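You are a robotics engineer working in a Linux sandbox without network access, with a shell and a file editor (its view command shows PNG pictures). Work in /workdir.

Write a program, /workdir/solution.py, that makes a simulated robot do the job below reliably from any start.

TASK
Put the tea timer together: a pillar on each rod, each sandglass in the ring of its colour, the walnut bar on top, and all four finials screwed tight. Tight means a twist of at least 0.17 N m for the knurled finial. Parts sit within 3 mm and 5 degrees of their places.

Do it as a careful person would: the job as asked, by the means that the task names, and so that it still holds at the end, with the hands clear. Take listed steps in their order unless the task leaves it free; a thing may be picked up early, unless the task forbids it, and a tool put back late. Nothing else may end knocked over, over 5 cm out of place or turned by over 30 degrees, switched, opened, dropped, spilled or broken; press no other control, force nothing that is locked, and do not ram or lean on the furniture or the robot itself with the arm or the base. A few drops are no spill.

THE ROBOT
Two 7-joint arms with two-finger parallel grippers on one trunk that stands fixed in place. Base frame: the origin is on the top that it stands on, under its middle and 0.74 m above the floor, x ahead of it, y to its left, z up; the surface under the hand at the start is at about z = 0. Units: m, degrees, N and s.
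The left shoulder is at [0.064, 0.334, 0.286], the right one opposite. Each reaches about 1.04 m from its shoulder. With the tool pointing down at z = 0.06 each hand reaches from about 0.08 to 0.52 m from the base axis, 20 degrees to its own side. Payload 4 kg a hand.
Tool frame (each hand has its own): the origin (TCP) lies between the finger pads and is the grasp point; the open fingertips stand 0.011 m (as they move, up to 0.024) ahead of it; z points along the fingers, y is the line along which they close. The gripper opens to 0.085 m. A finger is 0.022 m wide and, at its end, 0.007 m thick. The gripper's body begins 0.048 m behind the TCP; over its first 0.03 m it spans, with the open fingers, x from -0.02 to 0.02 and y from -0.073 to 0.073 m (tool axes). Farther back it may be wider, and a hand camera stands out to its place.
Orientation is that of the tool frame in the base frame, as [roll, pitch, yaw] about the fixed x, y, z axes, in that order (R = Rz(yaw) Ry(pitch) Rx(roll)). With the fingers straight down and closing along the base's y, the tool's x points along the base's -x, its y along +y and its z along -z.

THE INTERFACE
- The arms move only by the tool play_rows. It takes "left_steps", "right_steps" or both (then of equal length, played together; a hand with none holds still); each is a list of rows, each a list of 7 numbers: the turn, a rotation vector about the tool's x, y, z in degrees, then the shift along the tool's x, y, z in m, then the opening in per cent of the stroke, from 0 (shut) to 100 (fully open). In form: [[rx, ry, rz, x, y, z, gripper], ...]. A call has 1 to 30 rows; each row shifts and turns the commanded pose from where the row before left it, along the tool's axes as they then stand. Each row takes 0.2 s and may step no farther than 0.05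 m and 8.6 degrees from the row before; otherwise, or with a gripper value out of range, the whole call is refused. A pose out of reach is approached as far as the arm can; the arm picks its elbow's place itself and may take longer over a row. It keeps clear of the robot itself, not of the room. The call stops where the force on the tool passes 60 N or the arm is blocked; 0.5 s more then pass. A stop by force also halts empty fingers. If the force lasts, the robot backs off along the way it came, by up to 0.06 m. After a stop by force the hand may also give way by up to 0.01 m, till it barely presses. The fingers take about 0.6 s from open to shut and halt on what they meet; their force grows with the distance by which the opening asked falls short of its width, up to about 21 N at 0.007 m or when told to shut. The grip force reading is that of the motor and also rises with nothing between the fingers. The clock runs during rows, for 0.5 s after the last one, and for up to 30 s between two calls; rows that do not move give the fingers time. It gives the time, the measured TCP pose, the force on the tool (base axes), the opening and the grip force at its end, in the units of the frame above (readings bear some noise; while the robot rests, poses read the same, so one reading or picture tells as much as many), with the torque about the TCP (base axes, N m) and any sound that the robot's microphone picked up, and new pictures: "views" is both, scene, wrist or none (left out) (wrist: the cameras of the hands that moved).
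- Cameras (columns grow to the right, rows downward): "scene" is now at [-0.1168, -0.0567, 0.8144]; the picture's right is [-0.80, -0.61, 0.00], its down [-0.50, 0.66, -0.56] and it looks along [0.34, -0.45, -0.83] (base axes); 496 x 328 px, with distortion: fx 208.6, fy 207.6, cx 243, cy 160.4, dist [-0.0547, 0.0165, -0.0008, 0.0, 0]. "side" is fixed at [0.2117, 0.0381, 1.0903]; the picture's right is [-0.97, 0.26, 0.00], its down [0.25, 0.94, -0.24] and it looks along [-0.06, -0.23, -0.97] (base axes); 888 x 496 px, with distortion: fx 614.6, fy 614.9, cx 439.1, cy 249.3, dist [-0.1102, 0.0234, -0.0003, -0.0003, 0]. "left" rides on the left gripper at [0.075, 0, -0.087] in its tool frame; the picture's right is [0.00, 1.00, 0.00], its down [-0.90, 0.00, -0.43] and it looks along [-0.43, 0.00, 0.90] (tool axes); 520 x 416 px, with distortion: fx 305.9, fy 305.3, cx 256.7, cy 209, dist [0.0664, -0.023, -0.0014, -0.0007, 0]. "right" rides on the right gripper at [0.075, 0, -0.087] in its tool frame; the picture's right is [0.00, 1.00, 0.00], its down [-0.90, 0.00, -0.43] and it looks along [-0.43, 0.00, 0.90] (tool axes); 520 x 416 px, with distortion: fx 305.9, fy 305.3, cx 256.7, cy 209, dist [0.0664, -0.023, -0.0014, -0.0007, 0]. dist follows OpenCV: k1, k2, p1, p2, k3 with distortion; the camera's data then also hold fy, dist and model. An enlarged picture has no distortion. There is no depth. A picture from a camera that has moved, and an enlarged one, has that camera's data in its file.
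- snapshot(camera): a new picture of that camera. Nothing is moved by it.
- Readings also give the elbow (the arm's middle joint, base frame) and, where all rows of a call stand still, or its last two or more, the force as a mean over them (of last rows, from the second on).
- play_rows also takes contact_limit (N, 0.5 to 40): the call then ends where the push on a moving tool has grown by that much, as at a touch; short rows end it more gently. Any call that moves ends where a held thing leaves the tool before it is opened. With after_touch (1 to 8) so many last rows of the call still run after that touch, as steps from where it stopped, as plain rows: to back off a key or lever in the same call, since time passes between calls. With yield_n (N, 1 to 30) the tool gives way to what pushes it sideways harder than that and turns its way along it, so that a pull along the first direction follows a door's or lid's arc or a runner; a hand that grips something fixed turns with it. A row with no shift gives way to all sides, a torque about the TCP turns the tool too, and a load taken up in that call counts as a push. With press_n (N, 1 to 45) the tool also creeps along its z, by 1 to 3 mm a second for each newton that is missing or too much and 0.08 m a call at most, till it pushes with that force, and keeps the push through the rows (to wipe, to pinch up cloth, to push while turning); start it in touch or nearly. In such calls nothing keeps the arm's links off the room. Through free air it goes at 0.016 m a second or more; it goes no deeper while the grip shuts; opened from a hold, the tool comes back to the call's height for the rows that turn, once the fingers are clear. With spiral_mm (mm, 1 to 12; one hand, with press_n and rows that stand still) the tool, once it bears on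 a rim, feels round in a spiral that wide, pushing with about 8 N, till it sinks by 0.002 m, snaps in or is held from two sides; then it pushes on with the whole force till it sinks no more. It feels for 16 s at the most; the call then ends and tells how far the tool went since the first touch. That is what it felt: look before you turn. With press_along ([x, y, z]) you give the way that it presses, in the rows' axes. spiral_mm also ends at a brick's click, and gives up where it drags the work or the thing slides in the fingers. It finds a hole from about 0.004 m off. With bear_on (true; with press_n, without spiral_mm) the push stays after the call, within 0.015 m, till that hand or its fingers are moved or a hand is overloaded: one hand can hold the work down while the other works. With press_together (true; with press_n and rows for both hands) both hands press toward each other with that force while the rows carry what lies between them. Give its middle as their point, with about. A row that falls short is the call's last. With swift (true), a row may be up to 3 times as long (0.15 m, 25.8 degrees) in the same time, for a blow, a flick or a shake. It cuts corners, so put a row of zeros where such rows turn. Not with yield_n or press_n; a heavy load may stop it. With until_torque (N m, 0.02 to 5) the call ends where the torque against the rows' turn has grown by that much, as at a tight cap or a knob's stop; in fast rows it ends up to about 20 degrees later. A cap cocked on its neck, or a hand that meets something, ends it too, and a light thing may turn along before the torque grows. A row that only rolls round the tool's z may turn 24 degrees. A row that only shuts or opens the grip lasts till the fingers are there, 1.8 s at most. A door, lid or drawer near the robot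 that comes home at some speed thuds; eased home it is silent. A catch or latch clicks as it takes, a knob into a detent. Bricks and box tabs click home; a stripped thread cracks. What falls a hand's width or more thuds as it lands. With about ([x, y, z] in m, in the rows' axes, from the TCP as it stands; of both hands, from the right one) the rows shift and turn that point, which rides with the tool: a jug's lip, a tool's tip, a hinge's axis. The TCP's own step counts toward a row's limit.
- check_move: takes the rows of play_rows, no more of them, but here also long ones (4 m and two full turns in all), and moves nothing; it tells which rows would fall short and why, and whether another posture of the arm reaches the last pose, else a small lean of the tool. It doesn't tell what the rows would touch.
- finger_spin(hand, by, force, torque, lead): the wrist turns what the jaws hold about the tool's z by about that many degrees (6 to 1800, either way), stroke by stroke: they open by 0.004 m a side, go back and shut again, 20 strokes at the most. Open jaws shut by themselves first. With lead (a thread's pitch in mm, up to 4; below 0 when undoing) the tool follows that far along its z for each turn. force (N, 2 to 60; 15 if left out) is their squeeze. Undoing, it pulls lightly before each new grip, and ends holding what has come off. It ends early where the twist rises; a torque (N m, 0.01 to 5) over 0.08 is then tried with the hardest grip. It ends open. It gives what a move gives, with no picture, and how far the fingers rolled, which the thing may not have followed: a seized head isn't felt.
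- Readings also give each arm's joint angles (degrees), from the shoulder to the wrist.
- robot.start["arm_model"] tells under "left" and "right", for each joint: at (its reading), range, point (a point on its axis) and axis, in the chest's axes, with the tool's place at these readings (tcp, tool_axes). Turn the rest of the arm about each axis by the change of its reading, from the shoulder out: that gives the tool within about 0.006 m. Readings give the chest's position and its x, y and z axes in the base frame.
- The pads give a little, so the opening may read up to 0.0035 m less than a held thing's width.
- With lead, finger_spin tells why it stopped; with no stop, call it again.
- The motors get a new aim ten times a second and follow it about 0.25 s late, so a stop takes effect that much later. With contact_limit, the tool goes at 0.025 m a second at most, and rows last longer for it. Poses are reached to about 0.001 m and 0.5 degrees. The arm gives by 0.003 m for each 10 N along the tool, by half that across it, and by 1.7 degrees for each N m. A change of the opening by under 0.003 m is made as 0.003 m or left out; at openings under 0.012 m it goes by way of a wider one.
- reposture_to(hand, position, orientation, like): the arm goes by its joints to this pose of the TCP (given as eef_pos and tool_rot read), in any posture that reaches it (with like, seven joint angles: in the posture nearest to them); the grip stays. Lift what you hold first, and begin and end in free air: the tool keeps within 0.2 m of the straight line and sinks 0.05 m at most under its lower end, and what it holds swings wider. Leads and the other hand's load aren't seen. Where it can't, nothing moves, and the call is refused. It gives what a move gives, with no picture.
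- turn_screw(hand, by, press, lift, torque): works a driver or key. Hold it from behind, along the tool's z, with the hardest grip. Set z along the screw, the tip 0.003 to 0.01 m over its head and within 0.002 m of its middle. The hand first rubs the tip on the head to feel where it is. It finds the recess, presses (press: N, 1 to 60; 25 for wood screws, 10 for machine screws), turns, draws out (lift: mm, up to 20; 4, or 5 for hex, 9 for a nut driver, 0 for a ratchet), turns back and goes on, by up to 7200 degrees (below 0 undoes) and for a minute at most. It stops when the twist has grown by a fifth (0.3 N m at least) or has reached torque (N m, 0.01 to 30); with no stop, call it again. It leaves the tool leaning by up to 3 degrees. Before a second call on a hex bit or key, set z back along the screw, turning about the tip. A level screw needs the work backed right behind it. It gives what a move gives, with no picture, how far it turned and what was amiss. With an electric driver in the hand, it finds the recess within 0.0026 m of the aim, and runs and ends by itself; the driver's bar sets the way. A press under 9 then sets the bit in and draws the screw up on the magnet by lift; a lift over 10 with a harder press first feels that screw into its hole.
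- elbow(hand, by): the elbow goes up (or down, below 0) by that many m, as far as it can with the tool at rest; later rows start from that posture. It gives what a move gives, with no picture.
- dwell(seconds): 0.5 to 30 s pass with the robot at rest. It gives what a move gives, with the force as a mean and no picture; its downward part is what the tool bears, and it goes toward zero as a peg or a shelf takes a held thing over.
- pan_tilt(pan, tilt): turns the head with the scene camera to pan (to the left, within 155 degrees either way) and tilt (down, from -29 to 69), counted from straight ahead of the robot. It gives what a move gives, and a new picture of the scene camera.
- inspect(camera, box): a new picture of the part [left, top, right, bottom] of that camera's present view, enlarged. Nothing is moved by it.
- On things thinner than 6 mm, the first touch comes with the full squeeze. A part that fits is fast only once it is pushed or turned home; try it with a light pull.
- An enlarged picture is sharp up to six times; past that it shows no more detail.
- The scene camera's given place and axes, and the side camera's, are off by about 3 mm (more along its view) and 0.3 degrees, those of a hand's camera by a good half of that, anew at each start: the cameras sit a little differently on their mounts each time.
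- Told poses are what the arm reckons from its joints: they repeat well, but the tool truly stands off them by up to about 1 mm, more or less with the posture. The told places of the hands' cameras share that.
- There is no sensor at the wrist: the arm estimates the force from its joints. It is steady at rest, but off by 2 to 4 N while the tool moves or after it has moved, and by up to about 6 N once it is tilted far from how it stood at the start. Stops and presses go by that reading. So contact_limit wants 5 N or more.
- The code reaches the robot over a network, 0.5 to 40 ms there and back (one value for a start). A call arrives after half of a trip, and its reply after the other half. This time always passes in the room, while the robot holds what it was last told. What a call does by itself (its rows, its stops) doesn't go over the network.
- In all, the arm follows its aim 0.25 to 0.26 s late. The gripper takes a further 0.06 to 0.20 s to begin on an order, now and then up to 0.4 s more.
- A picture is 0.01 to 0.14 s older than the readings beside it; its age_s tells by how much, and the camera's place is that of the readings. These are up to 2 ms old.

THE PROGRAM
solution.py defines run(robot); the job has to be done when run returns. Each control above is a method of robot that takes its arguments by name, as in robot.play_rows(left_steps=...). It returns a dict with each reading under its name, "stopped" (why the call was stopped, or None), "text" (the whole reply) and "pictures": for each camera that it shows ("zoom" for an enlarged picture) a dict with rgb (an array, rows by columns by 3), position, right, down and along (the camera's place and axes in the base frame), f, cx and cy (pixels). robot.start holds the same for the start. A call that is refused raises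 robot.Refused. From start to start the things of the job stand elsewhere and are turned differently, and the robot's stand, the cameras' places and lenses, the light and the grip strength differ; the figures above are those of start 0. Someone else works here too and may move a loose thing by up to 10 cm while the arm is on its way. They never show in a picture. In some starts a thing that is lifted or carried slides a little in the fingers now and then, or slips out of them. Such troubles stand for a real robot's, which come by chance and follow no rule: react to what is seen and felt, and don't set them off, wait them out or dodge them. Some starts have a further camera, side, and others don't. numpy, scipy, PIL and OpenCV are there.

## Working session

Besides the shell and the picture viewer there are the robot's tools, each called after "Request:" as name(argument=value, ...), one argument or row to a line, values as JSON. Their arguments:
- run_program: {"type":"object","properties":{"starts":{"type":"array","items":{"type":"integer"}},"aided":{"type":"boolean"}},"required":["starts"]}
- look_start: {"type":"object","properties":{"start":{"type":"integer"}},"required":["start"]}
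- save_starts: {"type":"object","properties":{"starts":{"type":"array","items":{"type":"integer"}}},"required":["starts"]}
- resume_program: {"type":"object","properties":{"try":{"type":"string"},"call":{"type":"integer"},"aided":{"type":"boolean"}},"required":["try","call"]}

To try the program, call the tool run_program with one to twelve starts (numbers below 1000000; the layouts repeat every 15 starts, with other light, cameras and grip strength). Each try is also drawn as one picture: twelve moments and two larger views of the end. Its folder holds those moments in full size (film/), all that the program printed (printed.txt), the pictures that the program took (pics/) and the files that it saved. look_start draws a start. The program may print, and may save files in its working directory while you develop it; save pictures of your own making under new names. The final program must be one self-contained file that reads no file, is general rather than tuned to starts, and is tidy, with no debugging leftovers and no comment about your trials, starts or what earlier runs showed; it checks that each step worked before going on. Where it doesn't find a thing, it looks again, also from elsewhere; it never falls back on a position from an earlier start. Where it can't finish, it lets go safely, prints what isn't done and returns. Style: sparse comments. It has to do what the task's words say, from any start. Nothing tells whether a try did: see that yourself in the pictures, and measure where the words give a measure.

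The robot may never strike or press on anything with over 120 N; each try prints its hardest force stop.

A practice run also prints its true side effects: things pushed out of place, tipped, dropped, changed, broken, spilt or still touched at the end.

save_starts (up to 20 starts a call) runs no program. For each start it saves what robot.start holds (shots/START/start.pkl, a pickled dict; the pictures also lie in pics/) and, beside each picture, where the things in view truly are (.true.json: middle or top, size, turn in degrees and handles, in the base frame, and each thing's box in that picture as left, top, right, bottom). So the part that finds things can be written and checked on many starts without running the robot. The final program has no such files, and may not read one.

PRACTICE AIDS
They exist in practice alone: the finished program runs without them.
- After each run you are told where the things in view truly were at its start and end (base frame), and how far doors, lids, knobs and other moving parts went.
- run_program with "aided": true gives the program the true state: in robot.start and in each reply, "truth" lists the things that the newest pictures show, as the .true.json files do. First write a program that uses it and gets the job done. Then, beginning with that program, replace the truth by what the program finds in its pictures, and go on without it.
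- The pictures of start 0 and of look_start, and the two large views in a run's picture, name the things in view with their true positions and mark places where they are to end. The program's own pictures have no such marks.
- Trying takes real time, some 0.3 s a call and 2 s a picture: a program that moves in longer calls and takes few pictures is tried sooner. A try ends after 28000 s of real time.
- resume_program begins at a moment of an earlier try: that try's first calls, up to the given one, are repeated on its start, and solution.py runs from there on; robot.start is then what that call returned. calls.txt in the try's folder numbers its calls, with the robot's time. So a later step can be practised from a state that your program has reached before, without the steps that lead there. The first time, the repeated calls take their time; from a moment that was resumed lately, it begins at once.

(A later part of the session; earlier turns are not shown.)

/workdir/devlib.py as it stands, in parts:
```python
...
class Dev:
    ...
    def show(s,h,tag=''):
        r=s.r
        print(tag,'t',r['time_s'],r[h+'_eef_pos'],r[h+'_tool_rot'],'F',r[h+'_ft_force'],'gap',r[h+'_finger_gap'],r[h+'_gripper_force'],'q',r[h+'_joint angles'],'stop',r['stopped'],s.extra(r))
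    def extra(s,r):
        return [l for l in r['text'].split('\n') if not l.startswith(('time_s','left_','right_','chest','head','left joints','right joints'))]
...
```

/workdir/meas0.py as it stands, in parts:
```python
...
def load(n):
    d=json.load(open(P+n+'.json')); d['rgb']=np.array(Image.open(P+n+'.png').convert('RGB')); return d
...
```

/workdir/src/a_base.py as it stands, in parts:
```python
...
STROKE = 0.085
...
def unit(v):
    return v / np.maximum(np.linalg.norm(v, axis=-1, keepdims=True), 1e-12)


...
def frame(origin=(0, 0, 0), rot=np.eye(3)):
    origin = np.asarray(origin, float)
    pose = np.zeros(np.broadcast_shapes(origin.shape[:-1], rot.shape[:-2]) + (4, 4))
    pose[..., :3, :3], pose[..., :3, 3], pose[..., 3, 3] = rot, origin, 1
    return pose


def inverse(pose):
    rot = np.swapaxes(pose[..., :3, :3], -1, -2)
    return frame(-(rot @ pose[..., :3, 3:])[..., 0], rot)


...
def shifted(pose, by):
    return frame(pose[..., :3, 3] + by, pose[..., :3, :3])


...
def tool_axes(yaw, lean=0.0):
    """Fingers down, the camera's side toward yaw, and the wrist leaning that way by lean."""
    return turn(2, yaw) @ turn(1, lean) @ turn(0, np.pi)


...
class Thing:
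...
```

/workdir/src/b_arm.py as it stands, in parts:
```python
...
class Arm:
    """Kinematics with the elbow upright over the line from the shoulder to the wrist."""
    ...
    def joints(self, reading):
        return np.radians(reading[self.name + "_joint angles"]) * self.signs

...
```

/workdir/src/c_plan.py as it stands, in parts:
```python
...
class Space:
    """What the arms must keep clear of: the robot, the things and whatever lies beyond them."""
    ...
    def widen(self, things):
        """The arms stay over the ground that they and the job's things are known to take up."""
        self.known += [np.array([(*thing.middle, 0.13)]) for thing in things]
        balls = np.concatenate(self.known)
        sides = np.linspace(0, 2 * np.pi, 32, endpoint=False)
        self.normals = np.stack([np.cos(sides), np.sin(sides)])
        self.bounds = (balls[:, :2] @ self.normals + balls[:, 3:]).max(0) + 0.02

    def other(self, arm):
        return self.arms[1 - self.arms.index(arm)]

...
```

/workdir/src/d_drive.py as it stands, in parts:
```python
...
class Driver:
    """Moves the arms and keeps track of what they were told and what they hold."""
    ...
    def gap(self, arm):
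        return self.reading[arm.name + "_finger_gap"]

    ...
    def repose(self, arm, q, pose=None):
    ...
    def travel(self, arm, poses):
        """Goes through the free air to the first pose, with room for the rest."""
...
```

```bash
cd /workdir && ls runs/007_start0 && tail -n 22 runs/007_start0/log.txt | cut -c1-420
```

```text
calls.txt
film
film.png
log.txt
pics
printed.txt
shots.pkl
solution.py
48 play_rows r 57.6 [0.3152, -0.3715, 0.2016] [-179.9, 0.0, -14.8] F [1.7, -0.8, -1.3] T -0.04 gap 0.016 {'contact_limit': 6} []
49 play_rows r 62.5 [0.3148, -0.3714, 0.1018] [-179.9, 0.0, -14.8] F [1.4, 0.0, 0.9] T 0.0 gap 0.016 {'contact_limit': 7} ["stopped in row 21 (right hand): the force on the tool changed by as much as was asked; the commanded pose now lies on the row's line, as far along as the tool got"]
  left to go -0.00020000059029604
50 play_rows r 63.4 [0.3148, -0.3714, 0.1018] [-179.9, 0.0, -14.8] F [1.3, -0.1, 0.7] T -0.01 gap 0.0344 {} []
51 play_rows r 65.2 [0.3145, -0.3719, 0.2371] [-179.9, -0.1, -14.9] F [-0.2, 0.1, -1.4] T -0.08 gap 0.0344 {} []
  placed {'name': 'brass pillar', 'centre': [0.314, -0.372, 0.067], 'size': [0.016, 0.016, 0.086], 'yaw': -116.0, 'tilt': 0, 'foot_top_z': [0.024, 0.11]}
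PLAN pillar [ 0.108 -0.178  0.012] left 0.18510329030060374
53 play_rows l 66.2 [0.2971, 0.131, 0.3429] [179.9, -0.1, -37.0] F [0.3, 0.1, -0.5] T 0.03 gap 0.0344 {} []
54 reposture_to r 68.0 [0.3648, -0.3842, 0.3425] [-179.9, -0.1, -15.3] F [0.7, -0.8, -1.3] T -0.04 gap 0.0344 {} []
55 reposture_to l 72.0 [0.1076, -0.1775, 0.236] [-179.8, 0.1, -150.0] F [0.9, -0.4, 0.9] T -0.03 gap 0.0344 {} []
  see {'name': 'brass pillar', 'centre': [0.108, -0.178, 0.055], 'size': [0.016, 0.016, 0.086], 'yaw': -41.0, 'tilt': 0, 'foot_top_z': [0.012, 0.098]}
57 check_move ['every row is in reach']
58 play_rows l 73.9 [0.1082, -0.1777, 0.1191] [-179.9, 0.1, -150.0] F [-0.4, 0.1, 2.2] T 0.1 gap 0.0344 {} []
  see {'name': 'brass pillar', 'centre': [0.108, -0.178, 0.055], 'size': [0.016, 0.016, 0.086], 'yaw': -41.0, 'tilt': 0, 'foot_top_z': [0.012, 0.098]}
60 play_rows l 75.6 [0.108, -0.1781, 0.0901] [-179.8, 0.1, -150.0] F [0.2, -0.9, 1.6] T -0.03 gap 0.0344 {'contact_limit': 8} []
61 play_rows l 76.7 [0.108, -0.178, 0.0902] [-179.8, 0.1, -150.0] F [0.2, -0.9, 1.8] T -0.01 gap 0.016 {} []
62 play_rows l 78.0 [0.108, -0.1777, 0.1549] [-179.7, 0.1, -150.0] F [0.3, -0.2, -0.8] T -0.1 gap 0.0 {} ['stopped in row 5 (left hand): the held thing left the tool; the commanded pose is now the measured one']
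TROUBLE Dropped('the pillar slipped out of the fingers')
63 dwell r 80.5 [0.3648, -0.3838, 0.3426] [-179.9, -0.1, -15.4] F [0.8, -0.8, -1.0] T 0.0 gap 0.0344 {} []
[]
[]
[]
```

```bash
cd /workdir && grep -n "finger_spin\|PLAN\|RELAY\|TROUBLE\|left to go" runs/007_start1/log.txt | cut -c1-700
```

```text
1:PLAN pillar [0.203 0.185 0.012] right 0.12550492024168125
21:  left to go 9.995807718374272e-05
25:PLAN pillar [0.145 0.185 0.012] right 0.12878729380926307
43:  left to go -0.00039969851539393975
47:PLAN pillar [0.087 0.185 0.012] right 0.1493552639357385
69:  left to go 4.5990814341589914e-07
73:PLAN pillar [0.261 0.185 0.012] right 0.2753840732089092
90:  left to go 2.7755575615628914e-17
94:PLAN yellow sandglass [0.014 0.196 0.   ] right 0.19235802104320152
113:  left to go 0.004202989591699971
116:  left to go -0.0005970104083000277
120:PLAN red sandglass [0.219 0.341 0.   ] right 0.7188756406437591
140:  left to go -0.00029903491043720143
144:PLAN green sandglass [0.141 0.377 0.   ] left 3.4644426451942456
166:  left to go -0.0004999999999999866
170:PLAN walnut bar [ 0.313 -0.286  0.014] left 0.012849244723259889
189:  left to go -0.0004005369301129519
193:PLAN finial [ 0.246 -0.142  0.   ] left 0.14627686923611918
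209:  left to go 0.0056000349319640375
210:213 finger_spin l 334.8 [0.1608, -0.025, 0.1528] [-179.1, 0.3, 54.3] F [0.1, 0.3, -1.5] T 0.31 gap 0.0379 {'by': 1800, 'torque': 0.22} ['fingers rolled: 950.0', 'strokes: 6']
214:PLAN finial [ 0.169 -0.198  0.   ] left 0.2591713437376235
232:  left to go 0.005500368770431002
233:236 finger_spin l 424.1 [0.16, -0.085, 0.1517] [179.7, -0.7, 70.4] F [0.3, -0.2, -0.4] T 0.18 gap 0.0379 {'by': 1800, 'torque': 0.22} ['fingers rolled: 920.0', 'strokes: 6']
237:PLAN finial [-0.023 -0.102  0.   ] left 5.90637432569465
255:  left to go 0.005500539247562525
256:259 finger_spin l 512.1 [0.1596, 0.0964, 0.1518] [-179.8, 0.4, 129.6] F [0.3, -0.6, 0.2] T 0.17 gap 0.0376 {'by': 1800, 'torque': 0.22} ['fingers rolled: 890.0', 'strokes: 6']
260:RELAY finial [ 0.01 -0.25  0.  ] left 1.1925727226019298
264:TROUBLE Blocked('reposture_to was refused: it found no way there; nothing moved')
```

```bash
cd /workdir && sed -n 170,264p runs/007_start1/log.txt | cut -c1-330; cat runs/007_start1/printed.txt | tail -n 30 | cut -c1-400
```

```text
PLAN walnut bar [ 0.313 -0.286  0.014] left 0.012849244723259889
173 play_rows l 230.2 [0.1603, 0.063, 0.2498] [-179.9, 29.9, -74.8] F [0.5, -0.6, -3.1] T 0.47 gap 0.066 {} []
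174 reposture_to r 231.7 [0.4002, -0.1337, 0.3117] [-180.0, 0.0, 34.4] F [-0.6, -0.9, -0.1] T -0.02 gap 0.0468 {} []
175 reposture_to l 235.0 [0.3133, -0.2861, 0.1835] [179.8, 0.3, -91.8] F [-0.3, 0.7, -0.7] T 0.21 gap 0.066 {} []
  see {'name': 'walnut top bar', 'centre': [0.313, -0.286, 0.021], 'size': [0.222, 0.044, 0.013], 'yaw': -92.0, 'tilt': 0, 'foot_top_z': [0.014, 0.027]}
177 check_move ['every row is in reach']
178 play_rows l 236.8 [0.313, -0.2863, 0.0598] [179.8, 0.2, -91.8] F [0.0, -0.5, -0.4] T 0.33 gap 0.066 {} []
  see {'name': 'walnut top bar', 'centre': [0.313, -0.286, 0.021], 'size': [0.222, 0.044, 0.013], 'yaw': -92.0, 'tilt': 0, 'foot_top_z': [0.014, 0.027]}
180 play_rows l 238.8 [0.3132, -0.2863, 0.0286] [179.8, 0.2, -91.8] F [0.7, -0.2, -0.9] T 0.43 gap 0.0655 {'contact_limit': 8} []
181 play_rows l 240.4 [0.3132, -0.2862, 0.029] [179.8, 0.2, -91.8] F [0.6, 0.0, -0.4] T 0.32 gap 0.0439 {} []
182 play_rows l 243.3 [0.3127, -0.2859, 0.1844] [179.8, 0.2, -91.8] F [-0.1, -0.4, -1.5] T 0.37 gap 0.0439 {} []
  lifted {'name': 'walnut top bar', 'centre': [0.312, -0.286, 0.176], 'size': [0.222, 0.044, 0.013], 'yaw': -92.0, 'tilt': 0, 'foot_top_z': [0.17, 0.183]} expect [ 0.3127 -0.2857  0.1759]
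185 reposture_to r 244.1 [0.4002, -0.1336, 0.3116] [-180.0, 0.0, 34.3] F [-0.7, -0.9, 0.0] T -0.05 gap 0.0468 {} []
186 reposture_to l 249.1 [0.1599, 0.0049, 0.1835] [-180.0, -0.1, -90.2] F [0.7, -2.1, -2.0] T 0.48 gap 0.0439 {} []
  hover {'name': 'walnut top bar', 'centre': [0.16, 0.005, 0.175], 'size': [0.222, 0.044, 0.013], 'yaw': -91.0, 'tilt': 0, 'foot_top_z': [0.168, 0.182]} expect [0.1599 0.005  0.175 ]
189 check_move ['every row is in reach']
190 play_rows l 250.3 [0.1602, 0.0049, 0.1529] [179.9, 0.1, -89.7] F [0.3, -1.7, -0.7] T 0.26 gap 0.0439 {} []
191 play_rows l 251.8 [0.1599, 0.0049, 0.1388] [179.9, 0.1, -89.7] F [0.5, -1.1, -0.5] T 0.46 gap 0.0439 {'contact_limit': 6} []
192 play_rows l 253.5 [0.1602, 0.0046, 0.1246] [179.9, 0.2, -89.7] F [0.2, -1.3, 2.7] T 0.39 gap 0.0439 {'contact_limit': 7} ["stopped in row 4 (left hand): the force on the tool changed by as much as was asked; the commanded pose now lies on the row's line, as far along as the tool got"]
  left to go -0.0004005369301129519
193 play_rows l 254.4 [0.1602, 0.0046, 0.1246] [179.9, 0.2, -89.7] F [0.3, -1.1, 0.6] T 0.4 gap 0.0668 {} []
194 play_rows l 255.5 [0.1595, 0.0051, 0.1847] [179.9, 0.0, -89.7] F [-0.6, -1.1, -3.4] T 0.37 gap 0.0668 {} []
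  placed {'name': 'walnut top bar', 'centre': [0.16, 0.005, 0.116], 'size': [0.222, 0.044, 0.013], 'yaw': -90.0, 'tilt': 0, 'foot_top_z': [0.11, 0.123]}
PLAN finial [ 0.246 -0.142  0.   ] left 0.14627686923611918
196 play_rows l 257.3 [0.1599, 0.0054, 0.1839] [179.9, 0.2, -90.2] F [-0.2, -1.0, -2.6] T 0.37 gap 0.0437 {} []
197 reposture_to l 259.5 [0.2463, -0.1421, 0.184] [179.9, -0.1, -75.2] F [-1.6, 0.6, -1.3] T 0.32 gap 0.0437 {} []
  see {'name': 'knurled finial', 'centre': [0.246, -0.142, 0.013], 'size': [0.025, 0.025, 0.026], 'yaw': -127.0, 'tilt': 0, 'foot_top_z': [0.0, 0.026]}
199 check_move ['every row is in reach']
200 play_rows l 261.4 [0.2462, -0.1419, 0.0573] [179.9, -0.1, -75.1] F [-0.8, -0.2, 0.3] T 0.28 gap 0.0437 {} []
  see {'name': 'knurled finial', 'centre': [0.246, -0.142, 0.013], 'size': [0.025, 0.025, 0.026], 'yaw': -127.0, 'tilt': 0, 'foot_top_z': [0.0, 0.026]}
202 play_rows l 263.4 [0.2459, -0.1419, 0.026] [179.9, -0.1, -75.1] F [-1.2, -1.0, 1.3] T 0.4 gap 0.0437 {'contact_limit': 8} []
203 play_rows l 264.5 [0.246, -0.1419, 0.0262] [179.9, -0.2, -75.1] F [-1.3, -1.2, 1.1] T 0.4 gap 0.0248 {} []
204 play_rows l 266.6 [0.2454, -0.1416, 0.1848] [179.9, -0.1, -75.2] F [0.1, -1.2, -2.6] T 0.12 gap 0.0248 {} []
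  lifted {'name': 'knurled finial', 'centre': [0.245, -0.142, 0.171], 'size': [0.025, 0.025, 0.026], 'yaw': -127.0, 'tilt': 0, 'foot_top_z': [0.158, 0.184]} expect [ 0.2454 -0.1417  0.1716]
207 reposture_to l 268.6 [0.16, -0.0245, 0.184] [179.9, -0.2, -75.2] F [0.4, -1.6, -1.6] T 0.25 gap 0.0248 {} []
  hover {'name': 'knurled finial', 'centre': [0.159, -0.025, 0.171], 'size': [0.025, 0.025, 0.026], 'yaw': -127.0, 'tilt': 0, 'foot_top_z': [0.158, 0.184]} expect [ 0.16   -0.0246  0.1708]
210 check_move ['every row is in reach']
211 play_rows l 269.6 [0.16, -0.0251, 0.1637] [179.9, -0.1, -75.2] F [0.1, -0.9, 0.9] T 0.32 gap 0.0248 {} []
212 play_rows l 271.2 [0.1608, -0.0249, 0.1548] [179.8, -0.1, -75.1] F [0.9, -1.0, 0.8] T 0.28 gap 0.0248 {'contact_limit': 6} ["stopped in row 5 (left hand): the force on the tool changed by as much as was asked; the commanded pose now lies on the row's line, as far along as the tool got"]
  left to go 0.0056000349319640375
213 finger_spin l 334.8 [0.1608, -0.025, 0.1528] [-179.1, 0.3, 54.3] F [0.1, 0.3, -1.5] T 0.31 gap 0.0379 {'by': 1800, 'torque': 0.22} ['fingers rolled: 950.0', 'strokes: 6']
214 play_rows l 335.7 [0.1607, -0.025, 0.1527] [-179.0, 0.3, 54.3] F [0.3, 0.3, -1.6] T 0.32 gap 0.0428 {} []
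215 play_rows l 336.6 [0.1604, -0.0252, 0.193] [-179.1, 0.4, 54.3] F [-0.3, -1.0, -1.3] T 0.28 gap 0.0428 {} []
  placed {'name': 'knurled finial', 'centre': [0.16, -0.025, 0.139], 'size': [0.025, 0.025, 0.026], 'yaw': 2.0, 'tilt': 0, 'foot_top_z': [0.126, 0.152]}
PLAN finial [ 0.169 -0.198  0.   ] left 0.2591713437376235
217 play_rows l 337.6 [0.1603, -0.0252, 0.1931] [-179.0, 0.3, 54.3] F [-0.1, -1.1, -1.5] T 0.28 gap 0.0428 {} []
218 reposture_to r 338.8 [0.3283, -0.1753, 0.3423] [179.9, 0.1, 29.8] F [0.6, 0.1, 1.3] T 0.05 gap 0.0468 {} []
219 reposture_to l 345.5 [0.1623, -0.0562, 0.2613] [-179.5, 11.5, -171.8] F [0.0, -0.5, -2.0] T 0.25 gap 0.0428 {} []
220 reposture_to l 349.6 [0.169, -0.198, 0.1837] [179.9, -0.1, -75.2] F [-0.2, -0.5, -1.2] T 0.38 gap 0.0428 {} []
  see {'name': 'knurled finial', 'centre': [0.169, -0.198, 0.013], 'size': [0.025, 0.025, 0.026], 'yaw': -84.0, 'tilt': 0, 'foot_top_z': [0.0, 0.026]}
222 check_move ['every row is in reach']
223 play_rows l 351.4 [0.1687, -0.1978, 0.0569] [179.9, 0.0, -75.3] F [-0.5, -0.2, 0.7] T 0.2 gap 0.0428 {} []
  see {'name': 'knurled finial', 'centre': [0.169, -0.198, 0.013], 'size': [0.025, 0.025, 0.026], 'yaw': -84.0, 'tilt': 0, 'foot_top_z': [0.0, 0.026]}
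225 play_rows l 353.4 [0.1688, -0.1979, 0.0256] [179.9, 0.0, -75.3] F [0.5, -0.7, 0.4] T 0.35 gap 0.0428 {'contact_limit': 8} []
226 play_rows l 354.5 [0.1688, -0.1979, 0.0255] [179.9, 0.0, -74.8] F [0.2, -0.9, 0.7] T 0.29 gap 0.0248 {} []
227 play_rows l 356.6 [0.169, -0.1977, 0.1838] [179.9, 0.0, -74.8] F [1.0, -0.4, -1.3] T 0.34 gap 0.0248 {} []
  lifted {'name': 'knurled finial', 'centre': [0.168, -0.197, 0.171], 'size': [0.025, 0.025, 0.026], 'yaw': -84.0, 'tilt': 0, 'foot_top_z': [0.158, 0.184]} expect [ 0.169  -0.1979  0.1713]
230 reposture_to l 358.5 [0.1599, -0.0846, 0.1843] [-180.0, -0.1, -90.0] F [0.0, -1.8, -1.3] T 0.14 gap 0.0248 {} []
  hover {'name': 'knurled finial', 'centre': [0.159, -0.084, 0.172], 'size': [0.025, 0.025, 0.026], 'yaw': -99.0, 'tilt': 0, 'foot_top_z': [0.159, 0.185]} expect [ 0.1599 -0.0848  0.1718]
233 check_move ['every row is in reach']
234 play_rows l 359.5 [0.1601, -0.0852, 0.1628] [-180.0, -0.1, -89.9] F [0.5, -0.5, 0.5] T 0.17 gap 0.0248 {} []
235 play_rows l 361.2 [0.1605, -0.0855, 0.154] [-179.9, -0.2, -89.9] F [-0.4, -0.8, 1.4] T 0.3 gap 0.0248 {'contact_limit': 6} ["stopped in row 5 (left hand): the force on the tool changed by as much as was asked; the commanded pose now lies on the row's line, as far along as the tool got"]
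  left to go 0.005500368770431002
236 finger_spin l 424.1 [0.16, -0.085, 0.1517] [179.7, -0.7, 70.4] F [0.3, -0.2, -0.4] T 0.18 gap 0.0379 {'by': 1800, 'torque': 0.22} ['fingers rolled: 920.0', 'strokes: 6']
237 play_rows l 425.1 [0.16, -0.085, 0.1517] [179.7, -0.7, 70.4] F [0.3, -0.4, -0.6] T 0.19 gap 0.0428 {} []
238 play_rows l 426.0 [0.1607, -0.0851, 0.1918] [179.7, -0.6, 70.4] F [0.4, -1.1, -0.9] T 0.23 gap 0.0428 {} []
  placed {'name': 'knurled finial', 'centre': [0.16, -0.085, 0.139], 'size': [0.025, 0.025, 0.026], 'yaw': 61.0, 'tilt': 0, 'foot_top_z': [0.126, 0.152]}
PLAN finial [-0.023 -0.102  0.   ] left 5.90637432569465
240 play_rows l 426.8 [0.1606, -0.0852, 0.1913] [179.7, -0.7, 70.4] F [0.2, -1.1, -0.8] T 0.23 gap 0.0428 {} []
241 reposture_to l 429.1 [0.1916, -0.02, 0.1953] [165.4, -4.9, 100.7] F [-1.4, -1.0, -0.6] T 0.36 gap 0.0428 {} []
242 reposture_to l 430.1 [0.2126, -0.0452, 0.2073] [169.0, -2.4, 103.2] F [-1.4, -0.4, -0.9] T 0.26 gap 0.0428 {} []
243 reposture_to l 437.8 [-0.0231, -0.1023, 0.1836] [-179.8, 0.3, -105.1] F [2.5, 0.5, -0.3] T 0.23 gap 0.0428 {} []
  see {'name': 'knurled finial', 'centre': [-0.023, -0.102, 0.013], 'size': [0.025, 0.025, 0.026], 'yaw': -72.0, 'tilt': 0, 'foot_top_z': [0.0, 0.026]}
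245 check_move ['every row is in reach']
246 play_rows l 439.6 [-0.023, -0.102, 0.0572] [-179.8, 0.3, -105.2] F [-0.3, 0.6, 0.5] T 0.17 gap 0.0428 {} []
  see {'name': 'knurled finial', 'centre': [-0.023, -0.102, 0.013], 'size': [0.025, 0.025, 0.026], 'yaw': -72.0, 'tilt': 0, 'foot_top_z': [0.0, 0.026]}
248 play_rows l 441.6 [-0.0225, -0.1017, 0.0258] [-179.8, 0.3, -105.1] F [0.6, -0.6, 0.2] T 0.17 gap 0.0428 {'contact_limit': 8} []
249 play_rows l 442.7 [-0.0227, -0.1019, 0.026] [-179.9, 0.2, -105.1] F [0.0, -0.1, 0.5] T 0.16 gap 0.0248 {} []
250 play_rows l 444.8 [-0.0231, -0.1016, 0.1851] [180.0, 0.1, -105.1] F [0.3, -0.5, -2.8] T 0.23 gap 0.0248 {} []
  lifted {'name': 'knurled finial', 'centre': [-0.024, -0.101, 0.172], 'size': [0.025, 0.025, 0.026], 'yaw': -72.0, 'tilt': 1, 'foot_top_z': [0.159, 0.185]} expect [-0.0231 -0.1018  0.1721]
253 reposture_to l 447.2 [0.1602, 0.0954, 0.1841] [179.9, -0.2, -59.8] F [-0.8, -0.9, -0.9] T 0.19 gap 0.0248 {} []
  hover {'name': 'knurled finial', 'centre': [0.16, 0.096, 0.171], 'size': [0.025, 0.025, 0.026], 'yaw': -26.0, 'tilt': 1, 'foot_top_z': [0.158, 0.184]} expect [0.1603 0.0952 0.1711]
256 check_move ['every row is in reach']
257 play_rows l 448.6 [0.1599, 0.0948, 0.1637] [-179.9, 0.3, -60.3] F [0.8, -1.4, 0.1] T 0.33 gap 0.0248 {} []
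258 play_rows l 450.1 [0.1601, 0.0947, 0.1545] [-179.9, 0.2, -60.1] F [1.0, -0.7, 1.8] T 0.35 gap 0.0248 {'contact_limit': 6} ["stopped in row 5 (left hand): the force on the tool changed by as much as was asked; the commanded pose now lies on the row's line, as far along as the tool got"]
  left to go 0.005500539247562525
259 finger_spin l 512.1 [0.1596, 0.0964, 0.1518] [-179.8, 0.4, 129.6] F [0.3, -0.6, 0.2] T 0.17 gap 0.0376 {'by': 1800, 'torque': 0.22} ['fingers rolled: 890.0', 'strokes: 6']
260 play_rows l 513.0 [0.1596, 0.0964, 0.1518] [-179.7, 0.4, 129.6] F [0.4, -0.5, 0.3] T 0.18 gap 0.0428 {} []
261 play_rows l 513.9 [0.1596, 0.0963, 0.1918] [-179.8, 0.5, 129.6] F [0.4, -0.1, -1.4] T 0.33 gap 0.0428 {} []
  placed {'name': 'knurled finial', 'centre': [0.16, 0.095, 0.139], 'size': [0.025, 0.025, 0.026], 'yaw': 163.0, 'tilt': 0, 'foot_top_z': [0.126, 0.152]}
RELAY finial [ 0.01 -0.25  0.  ] left 1.1925727226019298
263 play_rows l 515.6 [0.1595, 0.0962, 0.1917] [-179.7, 0.4, 129.6] F [0.5, 0.1, -1.1] T 0.34 gap 0.0428 {} []
264 reposture_to r 516.3 [0.3283, -0.1754, 0.3423] [179.9, -0.1, 30.0] F [1.2, 0.2, 1.6] T 0.0 gap 0.0468 {} []
265 reposture_to l 519.2 [0.1094, -0.0489, 0.2331] [-178.3, -0.4, 129.2] F [1.2, 0.5, -2.2] T 0.28 gap 0.0428 {} []
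TROUBLE Blocked('reposture_to was refused: it found no way there; nothing moved')
spiral yellow sandglass 0.0042
TROUBLE Blocked('reposture_to was refused: it found no way there; nothing moved')
```

```bash
cd /workdir && sed -n 208,216p runs/007_start1/calls.txt | cut -c1-260; cat devlib.py; cat exp.py
```

```text
208 268.6 s snapshot
209 268.6 s inspect
210 268.7 s check_move
211 269.6 s play_rows
212 271.2 s play_rows
213 334.8 s finger_spin
214 335.7 s play_rows
215 336.6 s play_rows
216 336.6 s snapshot
import numpy as np, pickle, time
from scipy.spatial.transform import Rotation as Ro
np.set_printoptions(precision=4,suppress=True,linewidth=170)
def tool(yaw,tilt=0):
    "yaw: heading of the tool's x (camera side); tilt>0 leans the wrist toward the camera side"
    return Ro.from_euler('z',yaw,degrees=True)*Ro.from_euler('y',tilt,degrees=True)*Ro.from_euler('x',180,degrees=True)
class Dev:
    def __init__(s,robot):
        s.robot=robot; s.r=robot.start; s.g={'left':100,'right':100}
    def pose(s,h):
        return np.array(s.r[h+'_eef_pos']), Ro.from_euler('xyz',s.r[h+'_tool_rot'],degrees=True)
    def rows(s,h,p,R,g=None,step=0.045,start=None,deg=8):
        p0,R0=start or s.pose(h); p=np.array(p,float)
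        g=s.g[h] if g is None else g
        n=int(np.ceil(max(np.linalg.norm(p-p0)/step,np.degrees((R0.inv()*R).magnitude())/deg,1)))
        w=(R0.inv()*R).as_rotvec()/n
        out=[];Rc=R0
        for i in range(n):
            out.append(list(np.degrees(w))+list(Rc.inv().apply((p-p0)/n))+[g]); Rc=Rc*Ro.from_rotvec(w)
        return [[float(v) for v in x] for x in out]
    def play(s,h,rw,**k):
        s.r=s.robot.play_rows(**{h+'_steps':rw},**k); s.g[h]=rw[-1][6]; return s.r
    def show(s,h,tag=''):
        r=s.r
        print(tag,'t',r['time_s'],r[h+'_eef_pos'],r[h+'_tool_rot'],'F',r[h+'_ft_force'],'gap',r[h+'_finger_gap'],r[h+'_gripper_force'],'q',r[h+'_joint angles'],'stop',r['stopped'],s.extra(r))
    def extra(s,r):
        return [l for l in r['text'].split('\n') if not l.startswith(('time_s','left_','right_','chest','head','left joints','right joints'))]
    def move(s,h,p,R,g=None,step=0.045,quiet=False,**k):
        rw=s.rows(h,p,R,g,step)
        for i in range(0,len(rw),30): s.play(h,rw[i:i+30],**k)
        if not quiet: s.show(h,f'move {np.array(p)}')
        return s.r
    def grip(s,h,g,n=1):
        s.play(h,[[0,0,0,0,0,0,g]]*n); s.show(h,f'grip {g}')
    def zoom(s,cam,pt,half,pic=None):
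        pic=pic or s.robot.snapshot(camera=cam)['pictures'][cam]
        d=np.array(pt)-pic['position'];z=d@pic['along']
        u=pic['cx']+pic['f']*(d@pic['right'])/z; v=pic['cy']+pic['f']*(d@pic['down'])/z
        a=half*pic['f']/z; H,W=pic['rgb'].shape[:2]
        box=[int(max(0,u-a*W/H)),int(max(0,v-a)),int(min(W,u+a*W/H)),int(min(H,v+a))]
        return s.robot.inspect(camera=cam,box=box)['pictures']['zoom']
def ik(h,p,R):
    s=1 if h=='left' else -1
    Rm=R.as_matrix(); w=np.array(p)-0.3095*Rm[:,2]-[0.06,0.33*s,0.2858]
    az=np.arctan2(w[1],w[0]); r=np.hypot(w[0],w[1]); d=np.linalg.norm(w); a,b=0.4208,0.3143
    q4=np.arccos((d*d-a*a-b*b)/(2*a*b)); q2=np.arctan2(r,w[2])-np.arctan2(b*np.sin(q4),a+b*np.cos(q4))
    M=(Ro.from_euler('ZY',[az,q2+q4]).inv()).as_matrix()@Rm@np.diag([-1,-1,1])
    a5,q6,a7=Ro.from_matrix(M).as_euler('ZYZ')
    return np.degrees([-s*az,q2,0,q4,s*a5,q6,s*a7])
def run(robot):
    D=Dev(robot); h='right'
    def rp(p,R):
        q=ik(h,p,R); t=time.time()
        try:
            D.r=robot.reposture_to(hand=h,position=list(p),orientation=[float(v) for v in R.as_euler('xyz',degrees=True)],like=[float(v) for v in q])
            D.show(h,f'rp {p} want {q.round(1)} real {time.time()-t:.1f}\n  ')
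        except robot.Refused as e: print('refused',p,e)
    rp([0.3,-0.1,0.25],tool(90)); rp([0.3,-0.1,0.25],tool(0)); rp([0.3,-0.1,0.25],tool(-60)); rp([0.31,-0.1,0.25],tool(-60))
    rp([0.36,-0.4,0.25],tool(-60)); rp([0.22,-0.02,0.25],tool(0,-25)); rp([0.22,-0.02,0.25],tool(-40))
    D.r=robot.snapshot(camera='right'); print(D.r.keys())
    rp([0.25,0.0,0.3],tool(0,35)); 
    D.play(h,[[0,0,0,0,0,0,100]],views='both'); D.show(h)
    rp([0.25,-0.1,0.35],tool(-30,60)); D.play(h,[[0,0,0,0,0,0,100]],views='wrist'); D.show(h)
    rp([0.3,-0.1,0.25],tool(0))
    t=time.time()
    for i in range(5): robot.check_move(right_steps=D.rows(h,[0.3,0.1,0.2],tool(40),step=4,deg=180))
    print('check',time.time()-t); t=time.time()
    for i in range(3): robot.inspect(camera='scene',box=[150,100,350,230])
    print('zoom',time.time()-t)
```

```bash
cd /workdir && cat > exp.py <<'EOF'
def run(robot):
    D=Dev(robot); h='left'
    print(robot.start['text'][-600:]); print({k:v for k,v in robot.start.items() if k not in ('text','pictures','truth','arm_model') and not k.startswith(('left_','right_'))})
    def fin():
        r=robot.snapshot(camera=h); print([ (t['centre'],t['yaw'],t['foot_top_z']) for t in r['truth'] if 'finial' in t['name'] or 'base' in t['name']])
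    fin()
    for k in range(4):
        D.r=robot.finger_spin(hand=h,by=1800,lead=1.0,torque=0.22); D.show(h,'spin'); print('T',D.r[h+'_torque']); fin()
EOF
cat devlib.py exp.py > solution.py
```

```text
(no output)
```

Request:
resume_program(
  try="007_start1",
  call=213,
  aided=true,
)

```text
start 1: the program ran to its end; ended at 468 s after 9 calls; force stops 0; side effects: none; picture: runs/008_start1/film.png
truly, at the start (base frame, m): brass pillar middle [0.087, 0.185, 0.055], turned -90.0 degrees; brass pillar middle [0.145, 0.185, 0.055], turned -90.0 degrees; brass pillar middle [0.203, 0.185, 0.055], turned -90.0 degrees; brass pillar middle [0.261, 0.185, 0.055], turned -90.0 degrees; green sandglass middle [0.141, 0.377, 0.048], turned -95.0 degrees; yellow sandglass middle [0.014, 0.196, 0.048], turned -106.0 degrees; red sandglass middle [0.219, 0.341, 0.048], turned -82.0 degrees; walnut top bar middle [0.313, -0.286, 0.021], turned -92.0 degrees; knurled finial middle [-0.023, -0.102, 0.013], turned -72.0 degrees; knurled finial middle [0.01, -0.25, 0.013], turned -108.0 degrees; knurled finial middle [0.169, -0.198, 0.013], turned -84.0 degrees; knurled finial middle [0.246, -0.142, 0.013], turned -127.0 degrees; marble timer base middle [0.16, 0.005, 0.067], turned -90.0 degrees; pillar holder middle [0.174, 0.185, 0.016], turned -90.0 degrees; teak slat middle [0.335, 0.655, 0.021], turned -90.0 degrees; teak slat middle [0.26, 0.655, 0.021], turned -90.0 degrees
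truly, at the end (base frame, m): brass pillar middle [0.16, 0.095, 0.067], turned -60.0 degrees; brass pillar middle [0.161, -0.025, 0.067], turned -75.0 degrees; brass pillar middle [0.16, 0.035, 0.067], turned -75.0 degrees; brass pillar middle [0.16, -0.086, 0.067], turned -90.0 degrees; green sandglass middle [0.159, 0.065, 0.065], turned 160.0 degrees; yellow sandglass middle [0.161, 0.004, 0.065], turned 121.0 degrees; red sandglass middle [0.16, -0.056, 0.065], turned 53.0 degrees; walnut top bar middle [0.16, 0.005, 0.116], turned -90.0 degrees; knurled finial middle [-0.023, -0.102, 0.013], turned -72.0 degrees; knurled finial middle [0.01, -0.25, 0.013], turned -108.0 degrees; knurled finial middle [0.169, -0.198, 0.013], turned -84.0 degrees; knurled finial middle [0.16, -0.025, 0.135], turned -127.0 degrees; marble timer base middle [0.16, 0.005, 0.067], turned -90.0 degrees; pillar holder middle [0.174, 0.185, 0.016], turned -90.0 degrees; bar rest middle [0.313, -0.286, 0.007], turned -92.0 degrees
2857], 'chest axes': [[1.0, 0.0, 0.0], [0.0, 1.0, 0.0], [0.0, 0.0, 1.0]], 'head pan, tilt': [0.8, 71.0], 'fingers rolled': 950.0, 'strokes': 6}
[([-0.023, -0.102, 0.013], -72.0, [0.0, 0.026]), ([0.01, -0.25, 0.013], -108.0, [0.0, 0.026]), ([0.169, -0.198, 0.013], -84.0, [0.0, 0.026]), ([0.16, -0.025, 0.139], 2.0, [0.126, 0.152]), ([0.16, 0.005, 0.067], -90.0, [0.0, 0.134])]
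spin t 406.7 [0.1611, -0.0244, 0.15] [-179.5, -0.2, 54.3] F [-1.0, -1.2, -1.0] gap 0.0379 0.1 q [25.3, 52.4, -85.1, 112.4, 55.2, 72.9, 175.1] stop None ['fingers rolled: 900.0', 'strokes: 6']
T [0.2, -0.12, 0.16]
[([-0.023, -0.102, 0.013], -72.0, [0.0, 0.026]), ([0.01, -0.25, 0.013], -108.0, [0.0, 0.026]), ([0.169, -0.198, 0.013], -84.0, [0.0, 0.026]), ([0.16, -0.025, 0.136], -179.0, [0.123, 0.149]), ([0.16, 0.005, 0.067], -90.0, [0.0, 0.134])]
spin t 444.9 [0.1613, -0.0248, 0.1491] [179.5, -0.3, 168.7] F [-0.5, 0.0, -0.8] gap 0.0376 0.0 q [34.4, 32.5, -56.6, 112.7, 33.6, 53.7, 83.2] stop the twist at the wrist rose to the torque asked for ['fingers rolled: 296.0', 'strokes: 4', 'stopped: the twist at the wrist rose to the torque asked for']
T [0.07, -0.1, 0.07]
[([-0.023, -0.102, 0.013], -72.0, [0.0, 0.026]), ([0.01, -0.25, 0.013], -108.0, [0.0, 0.026]), ([0.169, -0.198, 0.013], -84.0, [0.0, 0.026]), ([0.16, -0.025, 0.135], -124.0, [0.122, 0.148]), ([0.16, 0.005, 0.067], -90.0, [0.0, 0.134])]
spin t 456.6 [0.1616, -0.0248, 0.1489] [179.7, -0.3, 167.2] F [1.0, 0.1, 0.0] gap 0.0376 0.0 q [34.0, 32.6, -57.0, 112.9, 33.9, 53.6, 84.4] stop the twist at the wrist rose to the torque asked for ['fingers rolled: 1.0', 'strokes: 2', 'stopped: the twist at the wrist rose to the torque asked for']
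T [0.05, 0.24, 0.28]
[([-0.023, -0.102, 0.013], -72.0, [0.0, 0.026]), ([0.01, -0.25, 0.013], -108.0, [0.0, 0.026]), ([0.169, -0.198, 0.013], -84.0, [0.0, 0.026]), ([0.16, -0.025, 0.135], -126.0, [0.122, 0.148]), ([0.16, 0.005, 0.067], -90.0, [0.0, 0.134])]
spin t 467.7 [0.1618, -0.0248, 0.1488] [179.8, -0.3, 166.1] F [-0.8, -0.4, -0.5] gap 0.0376 0.0 q [33.7, 32.7, -57.4, 112.9, 34.2, 53.6, 85.3] stop the twist at the wrist rose to the torque asked for ['fingers rolled: 1.0', 'strokes: 2', 'stopped: the twist at the wrist rose to the torque asked for']
T [0.04, 0.03, 0.1]
[([-0.023, -0.102, 0.013], -72.0, [0.0, 0.026]), ([0.01, -0.25, 0.013], -108.0, [0.0, 0.026]), ([0.169, -0.198, 0.013], -84.0, [0.0, 0.026]), ([0.16, -0.025, 0.135], -127.0, [0.122, 0.148]), ([0.16, 0.005, 0.067], -90.0, [0.0, 0.134])]
```

```bash
cd /workdir
cat > exp.py <<'EOF'
def run(robot):
    D=Dev(robot); h='left'
    def fin():
        r=robot.snapshot(camera=h); return [ (t['centre'],t['yaw']) for t in r['truth'] if ('finial' in t['name'] and t['centre'][2]>0.1) or 'base' in t['name']]
    for tq in (0.06,0.06,0.1,0.14,0.18,0.22,0.26,0.3,0.35,0.4,0.5,0.7):
        r=robot.finger_spin(hand=h,by=1800 if tq<0.2 else 200,lead=1.0,torque=tq); print(tq,r['time_s'],D.extra(r),fin())
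EOF
cat devlib.py exp.py > solution.py
```

```text
(no output)
```

Request:
resume_program(
  try="007_start1",
  call=213,
  aided=true,
)

```text
start 1: the program ran to its end; ended at 642 s after 24 calls; force stops 0; side effects: none; picture: runs/009_start1/film.png
truly, at the start (base frame, m): brass pillar middle [0.087, 0.185, 0.055], turned -90.0 degrees; brass pillar middle [0.145, 0.185, 0.055], turned -90.0 degrees; brass pillar middle [0.203, 0.185, 0.055], turned -90.0 degrees; brass pillar middle [0.261, 0.185, 0.055], turned -90.0 degrees; green sandglass middle [0.141, 0.377, 0.048], turned -95.0 degrees; yellow sandglass middle [0.014, 0.196, 0.048], turned -106.0 degrees; red sandglass middle [0.219, 0.341, 0.048], turned -82.0 degrees; walnut top bar middle [0.313, -0.286, 0.021], turned -92.0 degrees; knurled finial middle [-0.023, -0.102, 0.013], turned -72.0 degrees; knurled finial middle [0.01, -0.25, 0.013], turned -108.0 degrees; knurled finial middle [0.169, -0.198, 0.013], turned -84.0 degrees; knurled finial middle [0.246, -0.142, 0.013], turned -127.0 degrees; marble timer base middle [0.16, 0.005, 0.067], turned -90.0 degrees; pillar holder middle [0.174, 0.185, 0.016], turned -90.0 degrees; teak slat middle [0.335, 0.655, 0.021], turned -90.0 degrees; teak slat middle [0.26, 0.655, 0.021], turned -90.0 degrees
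truly, at the end (base frame, m): brass pillar middle [0.16, 0.095, 0.067], turned -60.0 degrees; brass pillar middle [0.161, -0.025, 0.067], turned -75.0 degrees; brass pillar middle [0.161, 0.035, 0.067], turned -75.0 degrees; brass pillar middle [0.16, -0.085, 0.067], turned -90.0 degrees; green sandglass middle [0.159, 0.065, 0.065], turned 160.0 degrees; yellow sandglass middle [0.161, 0.004, 0.065], turned 121.0 degrees; red sandglass middle [0.16, -0.056, 0.065], turned 54.0 degrees; walnut top bar middle [0.16, 0.005, 0.116], turned -90.0 degrees; knurled finial middle [-0.023, -0.102, 0.013], turned -72.0 degrees; knurled finial middle [0.01, -0.25, 0.013], turned -108.0 degrees; knurled finial middle [0.169, -0.198, 0.013], turned -84.0 degrees; knurled finial middle [0.16, -0.025, 0.135], turned -135.0 degrees; marble timer base middle [0.16, 0.005, 0.067], turned -90.0 degrees; pillar holder middle [0.174, 0.185, 0.016], turned -90.0 degrees; bar rest middle [0.313, -0.286, 0.007], turned -92.0 degrees
0.06 403.8 ['fingers rolled: 720.0', 'strokes: 5'] [([0.16, -0.025, 0.137], 1.0), ([0.16, 0.005, 0.067], -90.0)]
0.06 458.0 ['fingers rolled: 450.0', 'strokes: 5', 'stopped: the twist at the wrist rose to the torque asked for'] [([0.16, -0.025, 0.136], -113.0), ([0.16, 0.005, 0.067], -90.0)]
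0.1 469.7 ['fingers rolled: 0.0', 'strokes: 2', 'stopped: the twist at the wrist rose to the torque asked for'] [([0.16, -0.025, 0.136], -115.0), ([0.16, 0.005, 0.067], -90.0)]
0.14 480.8 ['fingers rolled: 2.0', 'strokes: 2', 'stopped: the twist at the wrist rose to the torque asked for'] [([0.16, -0.025, 0.136], -119.0), ([0.16, 0.005, 0.067], -90.0)]
0.18 491.9 ['fingers rolled: 2.0', 'strokes: 2', 'stopped: the twist at the wrist rose to the torque asked for'] [([0.16, -0.025, 0.136], -121.0), ([0.16, 0.005, 0.067], -90.0)]
0.22 503.2 ['fingers rolled: 0.0', 'strokes: 2', 'stopped: the twist at the wrist rose to the torque asked for'] [([0.16, -0.025, 0.136], -121.0), ([0.16, 0.005, 0.067], -90.0)]
0.26 514.5 ['fingers rolled: 2.0', 'strokes: 2', 'stopped: the twist at the wrist rose to the torque asked for'] [([0.16, -0.025, 0.135], -123.0), ([0.16, 0.005, 0.067], -90.0)]
0.3 525.8 ['fingers rolled: 1.0', 'strokes: 2', 'stopped: the twist at the wrist rose to the torque asked for'] [([0.16, -0.025, 0.135], -130.0), ([0.16, 0.005, 0.067], -90.0)]
0.35 552.2 ['fingers rolled: 101.0', 'strokes: 4', 'stopped: the twist at the wrist rose to the torque asked for'] [([0.16, -0.025, 0.135], -132.0), ([0.16, 0.005, 0.067], -90.0)]
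0.4 566.2 ['fingers rolled: 29.0', 'strokes: 2', 'stopped: the twist at the wrist rose to the torque asked for'] [([0.16, -0.025, 0.135], -132.0), ([0.16, 0.005, 0.067], -90.0)]
0.5 602.9 ['fingers rolled: 140.0', 'strokes: 5', 'stopped: the twist at the wrist rose to the torque asked for'] [([0.16, -0.025, 0.135], -133.0), ([0.16, 0.005, 0.067], -90.0)]
0.7 641.6 ['fingers rolled: 200.0', 'strokes: 5'] [([0.16, -0.025, 0.135], -135.0), ([0.16, 0.005, 0.067], -90.0)]
```

```bash
cd /workdir
for s in 2 9 7 13; do echo == $s; grep -n "PLAN\|RELAY" runs/007_start$s/log.txt | tail -n 2; grep -B7 "TROUBLE" runs/007_start$s/log.txt | cut -c1-520; done; python3 -c "
import pickle;s=pickle.load(open('shots/0/start.pkl','rb'));print(s['arm_model']['left']['range'],s['arm_model']['right']['range'])"
```

```text
== 2
118:PLAN red sandglass [ 0.067 -0.062  0.   ] right 2.0131275134394317
141:PLAN yellow sandglass [-0.009 -0.278  0.   ] left 2.87161006610233
145 play_rows l 188.7 [0.2974, 0.1312, 0.3427] [179.8, -0.1, -40.1] F [0.6, -0.8, 0.8] T -0.08 gap 0.046 {} []
146 reposture_to r 190.8 [0.4294, -0.4643, 0.3117] [180.0, 0.0, -19.9] F [0.5, 0.5, -0.3] T 0.21 gap 0.046 {} []
147 reposture_to l 192.6 [0.1909, 0.1004, 0.3091] [177.1, 12.5, -82.6] F [0.5, 0.5, 0.9] T 0.14 gap 0.046 {} []
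148 reposture_to l 196.4 [-0.0059, -0.204, 0.2458] [173.7, 6.5, 176.5] F [0.0, -0.2, 0.2] T 0.17 gap 0.046 {} []
149 reposture_to l 198.4 [-0.0099, -0.2777, 0.2499] [180.0, 9.7, 150.2] F [0.2, -0.5, 2.2] T 0.0 gap 0.046 {} []
  see {'name': 'yellow sandglass', 'centre': [-0.009, -0.278, 0.048], 'size': [0.028, 0.028, 0.095], 'yaw': -16.0, 'tilt': 0, 'foot_top_z': [0.0, 0.095]}
151 check_move ['left hand would fall short: row 2, 3, 4, 5, 6 (row 2: the arm would meet the other arm; short by 0.024 m and 0.0 degrees; no clear posture reaches the last pose from here; it does with the tool turned by [4.0, -14.0, 2.0] degrees about the base axes)']
TROUBLE Blocked('pick')
== 9
121:PLAN red sandglass [0.194 0.269 0.   ] right 1.013496308119853
146:PLAN yellow sandglass [0.035 0.248 0.   ] right 2.4165665828559657
  placed {'name': 'red sandglass', 'centre': [0.161, -0.155, 0.065], 'size': [0.028, 0.028, 0.095], 'yaw': 26.0, 'tilt': 0, 'foot_top_z': [0.018, 0.113]}
PLAN yellow sandglass [0.035 0.248 0.   ] right 2.4165665828559657
150 play_rows r 184.4 [0.1597, -0.1535, 0.2503] [-179.7, 20.1, 90.4] F [1.6, -0.4, -2.6] T -0.28 gap 0.0456 {} []
151 reposture_to l 185.8 [0.3655, 0.3826, 0.3428] [-180.0, 0.0, 10.2] F [0.1, 2.9, 1.4] T 0.0 gap 0.0459 {} []
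152 reposture_to r 193.4 [0.0341, 0.2467, 0.2504] [180.0, 20.2, -105.0] F [1.3, -1.4, -0.9] T 0.18 gap 0.0456 {} []
  see {'name': 'yellow sandglass', 'centre': [0.035, 0.248, 0.048], 'size': [0.028, 0.028, 0.095], 'yaw': -118.0, 'tilt': 0, 'foot_top_z': [0.0, 0.095]}
154 check_move ['right hand would fall short: row 2, 3, 4, 5, 6 (row 2: the arm would meet the other arm; short by 0.013 m and 0.0 degrees; another posture of the arm reaches the last pose)']
TROUBLE Blocked('pick')
== 7
99:PLAN yellow sandglass [-0.02 -0.21  0.  ] left 0.4691107672708818
127:PLAN red sandglass [ 0.029 -0.091  0.   ] left 1.2301623064289213
137 play_rows l 168.3 [0.0293, -0.0921, 0.1234] [179.9, 20.1, -74.9] F [-2.5, 1.1, 2.3] T 0.15 gap 0.046 {} []
  see {'name': 'red sandglass', 'centre': [0.029, -0.091, 0.048], 'size': [0.028, 0.028, 0.095], 'yaw': -73.0, 'tilt': 0, 'foot_top_z': [0.0, 0.095]}
139 play_rows l 170.2 [0.0289, -0.0922, 0.0921] [179.9, 20.1, -74.9] F [-1.8, 0.6, 3.4] T -0.04 gap 0.046 {'contact_limit': 8} []
140 play_rows l 170.9 [0.0299, -0.0926, 0.0935] [179.9, 20.0, -74.8] F [-2.2, 0.9, 2.2] T -0.05 gap 0.046 {} []
141 play_rows l 172.0 [0.03, -0.0926, 0.0935] [179.9, 20.0, -74.8] F [-2.2, 0.9, 2.6] T -0.04 gap 0.0275 {} []
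142 play_rows l 174.1 [0.0297, -0.0919, 0.2509] [179.9, 20.0, -74.9] F [-1.1, 1.2, -0.1] T -0.01 gap 0.0275 {} []
  lifted {'name': 'red sandglass', 'centre': [0.029, -0.09, 0.205], 'size': [0.028, 0.028, 0.095], 'yaw': -73.0, 'tilt': 1, 'foot_top_z': [0.157, 0.253]} expect [ 0.0291 -0.0902  0.2049]
TROUBLE Blocked('the right arm has nowhere to make way')
== 13
143:PLAN red sandglass [0.209 0.353 0.   ] right 0.841048117191332
170:PLAN walnut bar [ 0.192 -0.272  0.014] left 0.5198427436631766
  left to go -0.0003000966386480092
171 play_rows r 203.8 [0.1598, -0.0551, 0.1108] [-179.8, 10.0, 74.9] F [-1.2, 0.3, 1.6] T 0.11 gap 0.0459 {} []
172 play_rows r 205.6 [0.1599, -0.0545, 0.2508] [-179.8, 10.0, 74.9] F [-0.6, -1.2, -0.1] T -0.12 gap 0.0459 {} []
  placed {'name': 'red sandglass', 'centre': [0.161, -0.055, 0.065], 'size': [0.028, 0.028, 0.095], 'yaw': 73.0, 'tilt': 0, 'foot_top_z': [0.018, 0.113]}
PLAN walnut bar [ 0.192 -0.272  0.014] left 0.5198427436631766
174 play_rows l 206.8 [0.3509, 0.4362, 0.3421] [-179.8, 0.2, 149.1] F [-0.6, -0.5, -0.6] T 0.14 gap 0.0664 {} []
175 reposture_to r 208.9 [0.2978, -0.1311, 0.3424] [-180.0, -0.1, 44.3] F [-1.8, -0.2, 1.0] T -0.11 gap 0.0459 {} []
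TROUBLE Blocked('the left arm has no clear way')
[[-175.0, 175.0], [-126.0, 126.0], [-175.0, 175.0], [2.0, 145.0], [-175.0, 175.0], [-117.0, 117.0], [-175.0, 175.0]] [[-175.0, 175.0], [-126.0, 126.0], [-175.0, 175.0], [2.0, 145.0], [-175.0, 175.0], [-117.0, 117.0], [-175.0, 175.0]]
```

```bash
cd /workdir && cat > exp2.py <<'EOF'

import pickle,re
def run(robot):
    st=robot.start; arms=[Arm(h,st) for h in('left','right')]; S=Space(arms,st); D=Driver(robot,S)
    S.widen([Thing('pillar',frame(p)) for p in [(0.3,0.5,0),(0.3,-0.5,0),(-0.05,0.3,0),(-0.05,-0.3,0)]])
    rng=np.random.default_rng(1); out=[]
    for arm,s in ((arms[0],1),(arms[1],-1)):
        oth=S.other(arm)
        D.repose(oth,np.radians([-s*15,12,0,92,0,76,0]))
        for base,targets in (((0.14,-0.15*s,0.24),[(0.06,-0.33*s),(0,0)]),((-0.02,-0.16*s,0.24),[(0.06,-0.33*s),(-0.05,0)]),((0.24,0.05*s,0.24),[(0,0),(0.06,0.33*s)])):
            az=np.arctan2(base[1]-0.33*s,base[0]-0.06)
            p0=frame(base,tool_axes(az))
            try: D.travel(arm,[p0])
            except Blocked as e: print('blocked',base,e); continue
            for k in range(110):
                g=rng.choice([0.034,0.046,0.066]); D.opening[arm]=100*g/STROKE
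                R=tool_axes(az+rng.uniform(-2.4,2.4),np.radians(rng.choice([0,0,-10,10,-20,20,-30,30,-45])))
                z=rng.choice([0.03,0.09,0.18,0.24]); a=frame((*base[:2],z),R)
                t=np.r_[np.array(targets[k%2])+rng.normal(size=2)*0.05,z]
                way=unit(t-a[:3,3])
                poses=[frame(base,R),a]+[shifted(a,way*0.008*i) for i in range(1,27)]
                rows=[];at=D.aim[arm]
                for p in poses:
                    d=inverse(at)@p; rows.append([*np.degrees(Rotation.from_matrix(d[:3,:3]).as_rotvec()).tolist(),*d[:3,3].tolist(),D.opening[arm]]); at=p
                txt=robot.check_move(**{arm.name+'_steps':rows})['text']
                out.append((arm.name,g,D.gap(arm),poses,txt,oth.joints(D.reading)))
            D.opening[arm]=100.
        D.repose(arm,np.radians([s*15,12,0,92,0,76,0]))
    pickle.dump(out,open('probe.pkl','wb')); print(len(out))
EOF
cat src/a_base.py src/b_arm.py src/c_plan.py src/d_drive.py exp2.py > solution.py
```

```text
(no output)
```

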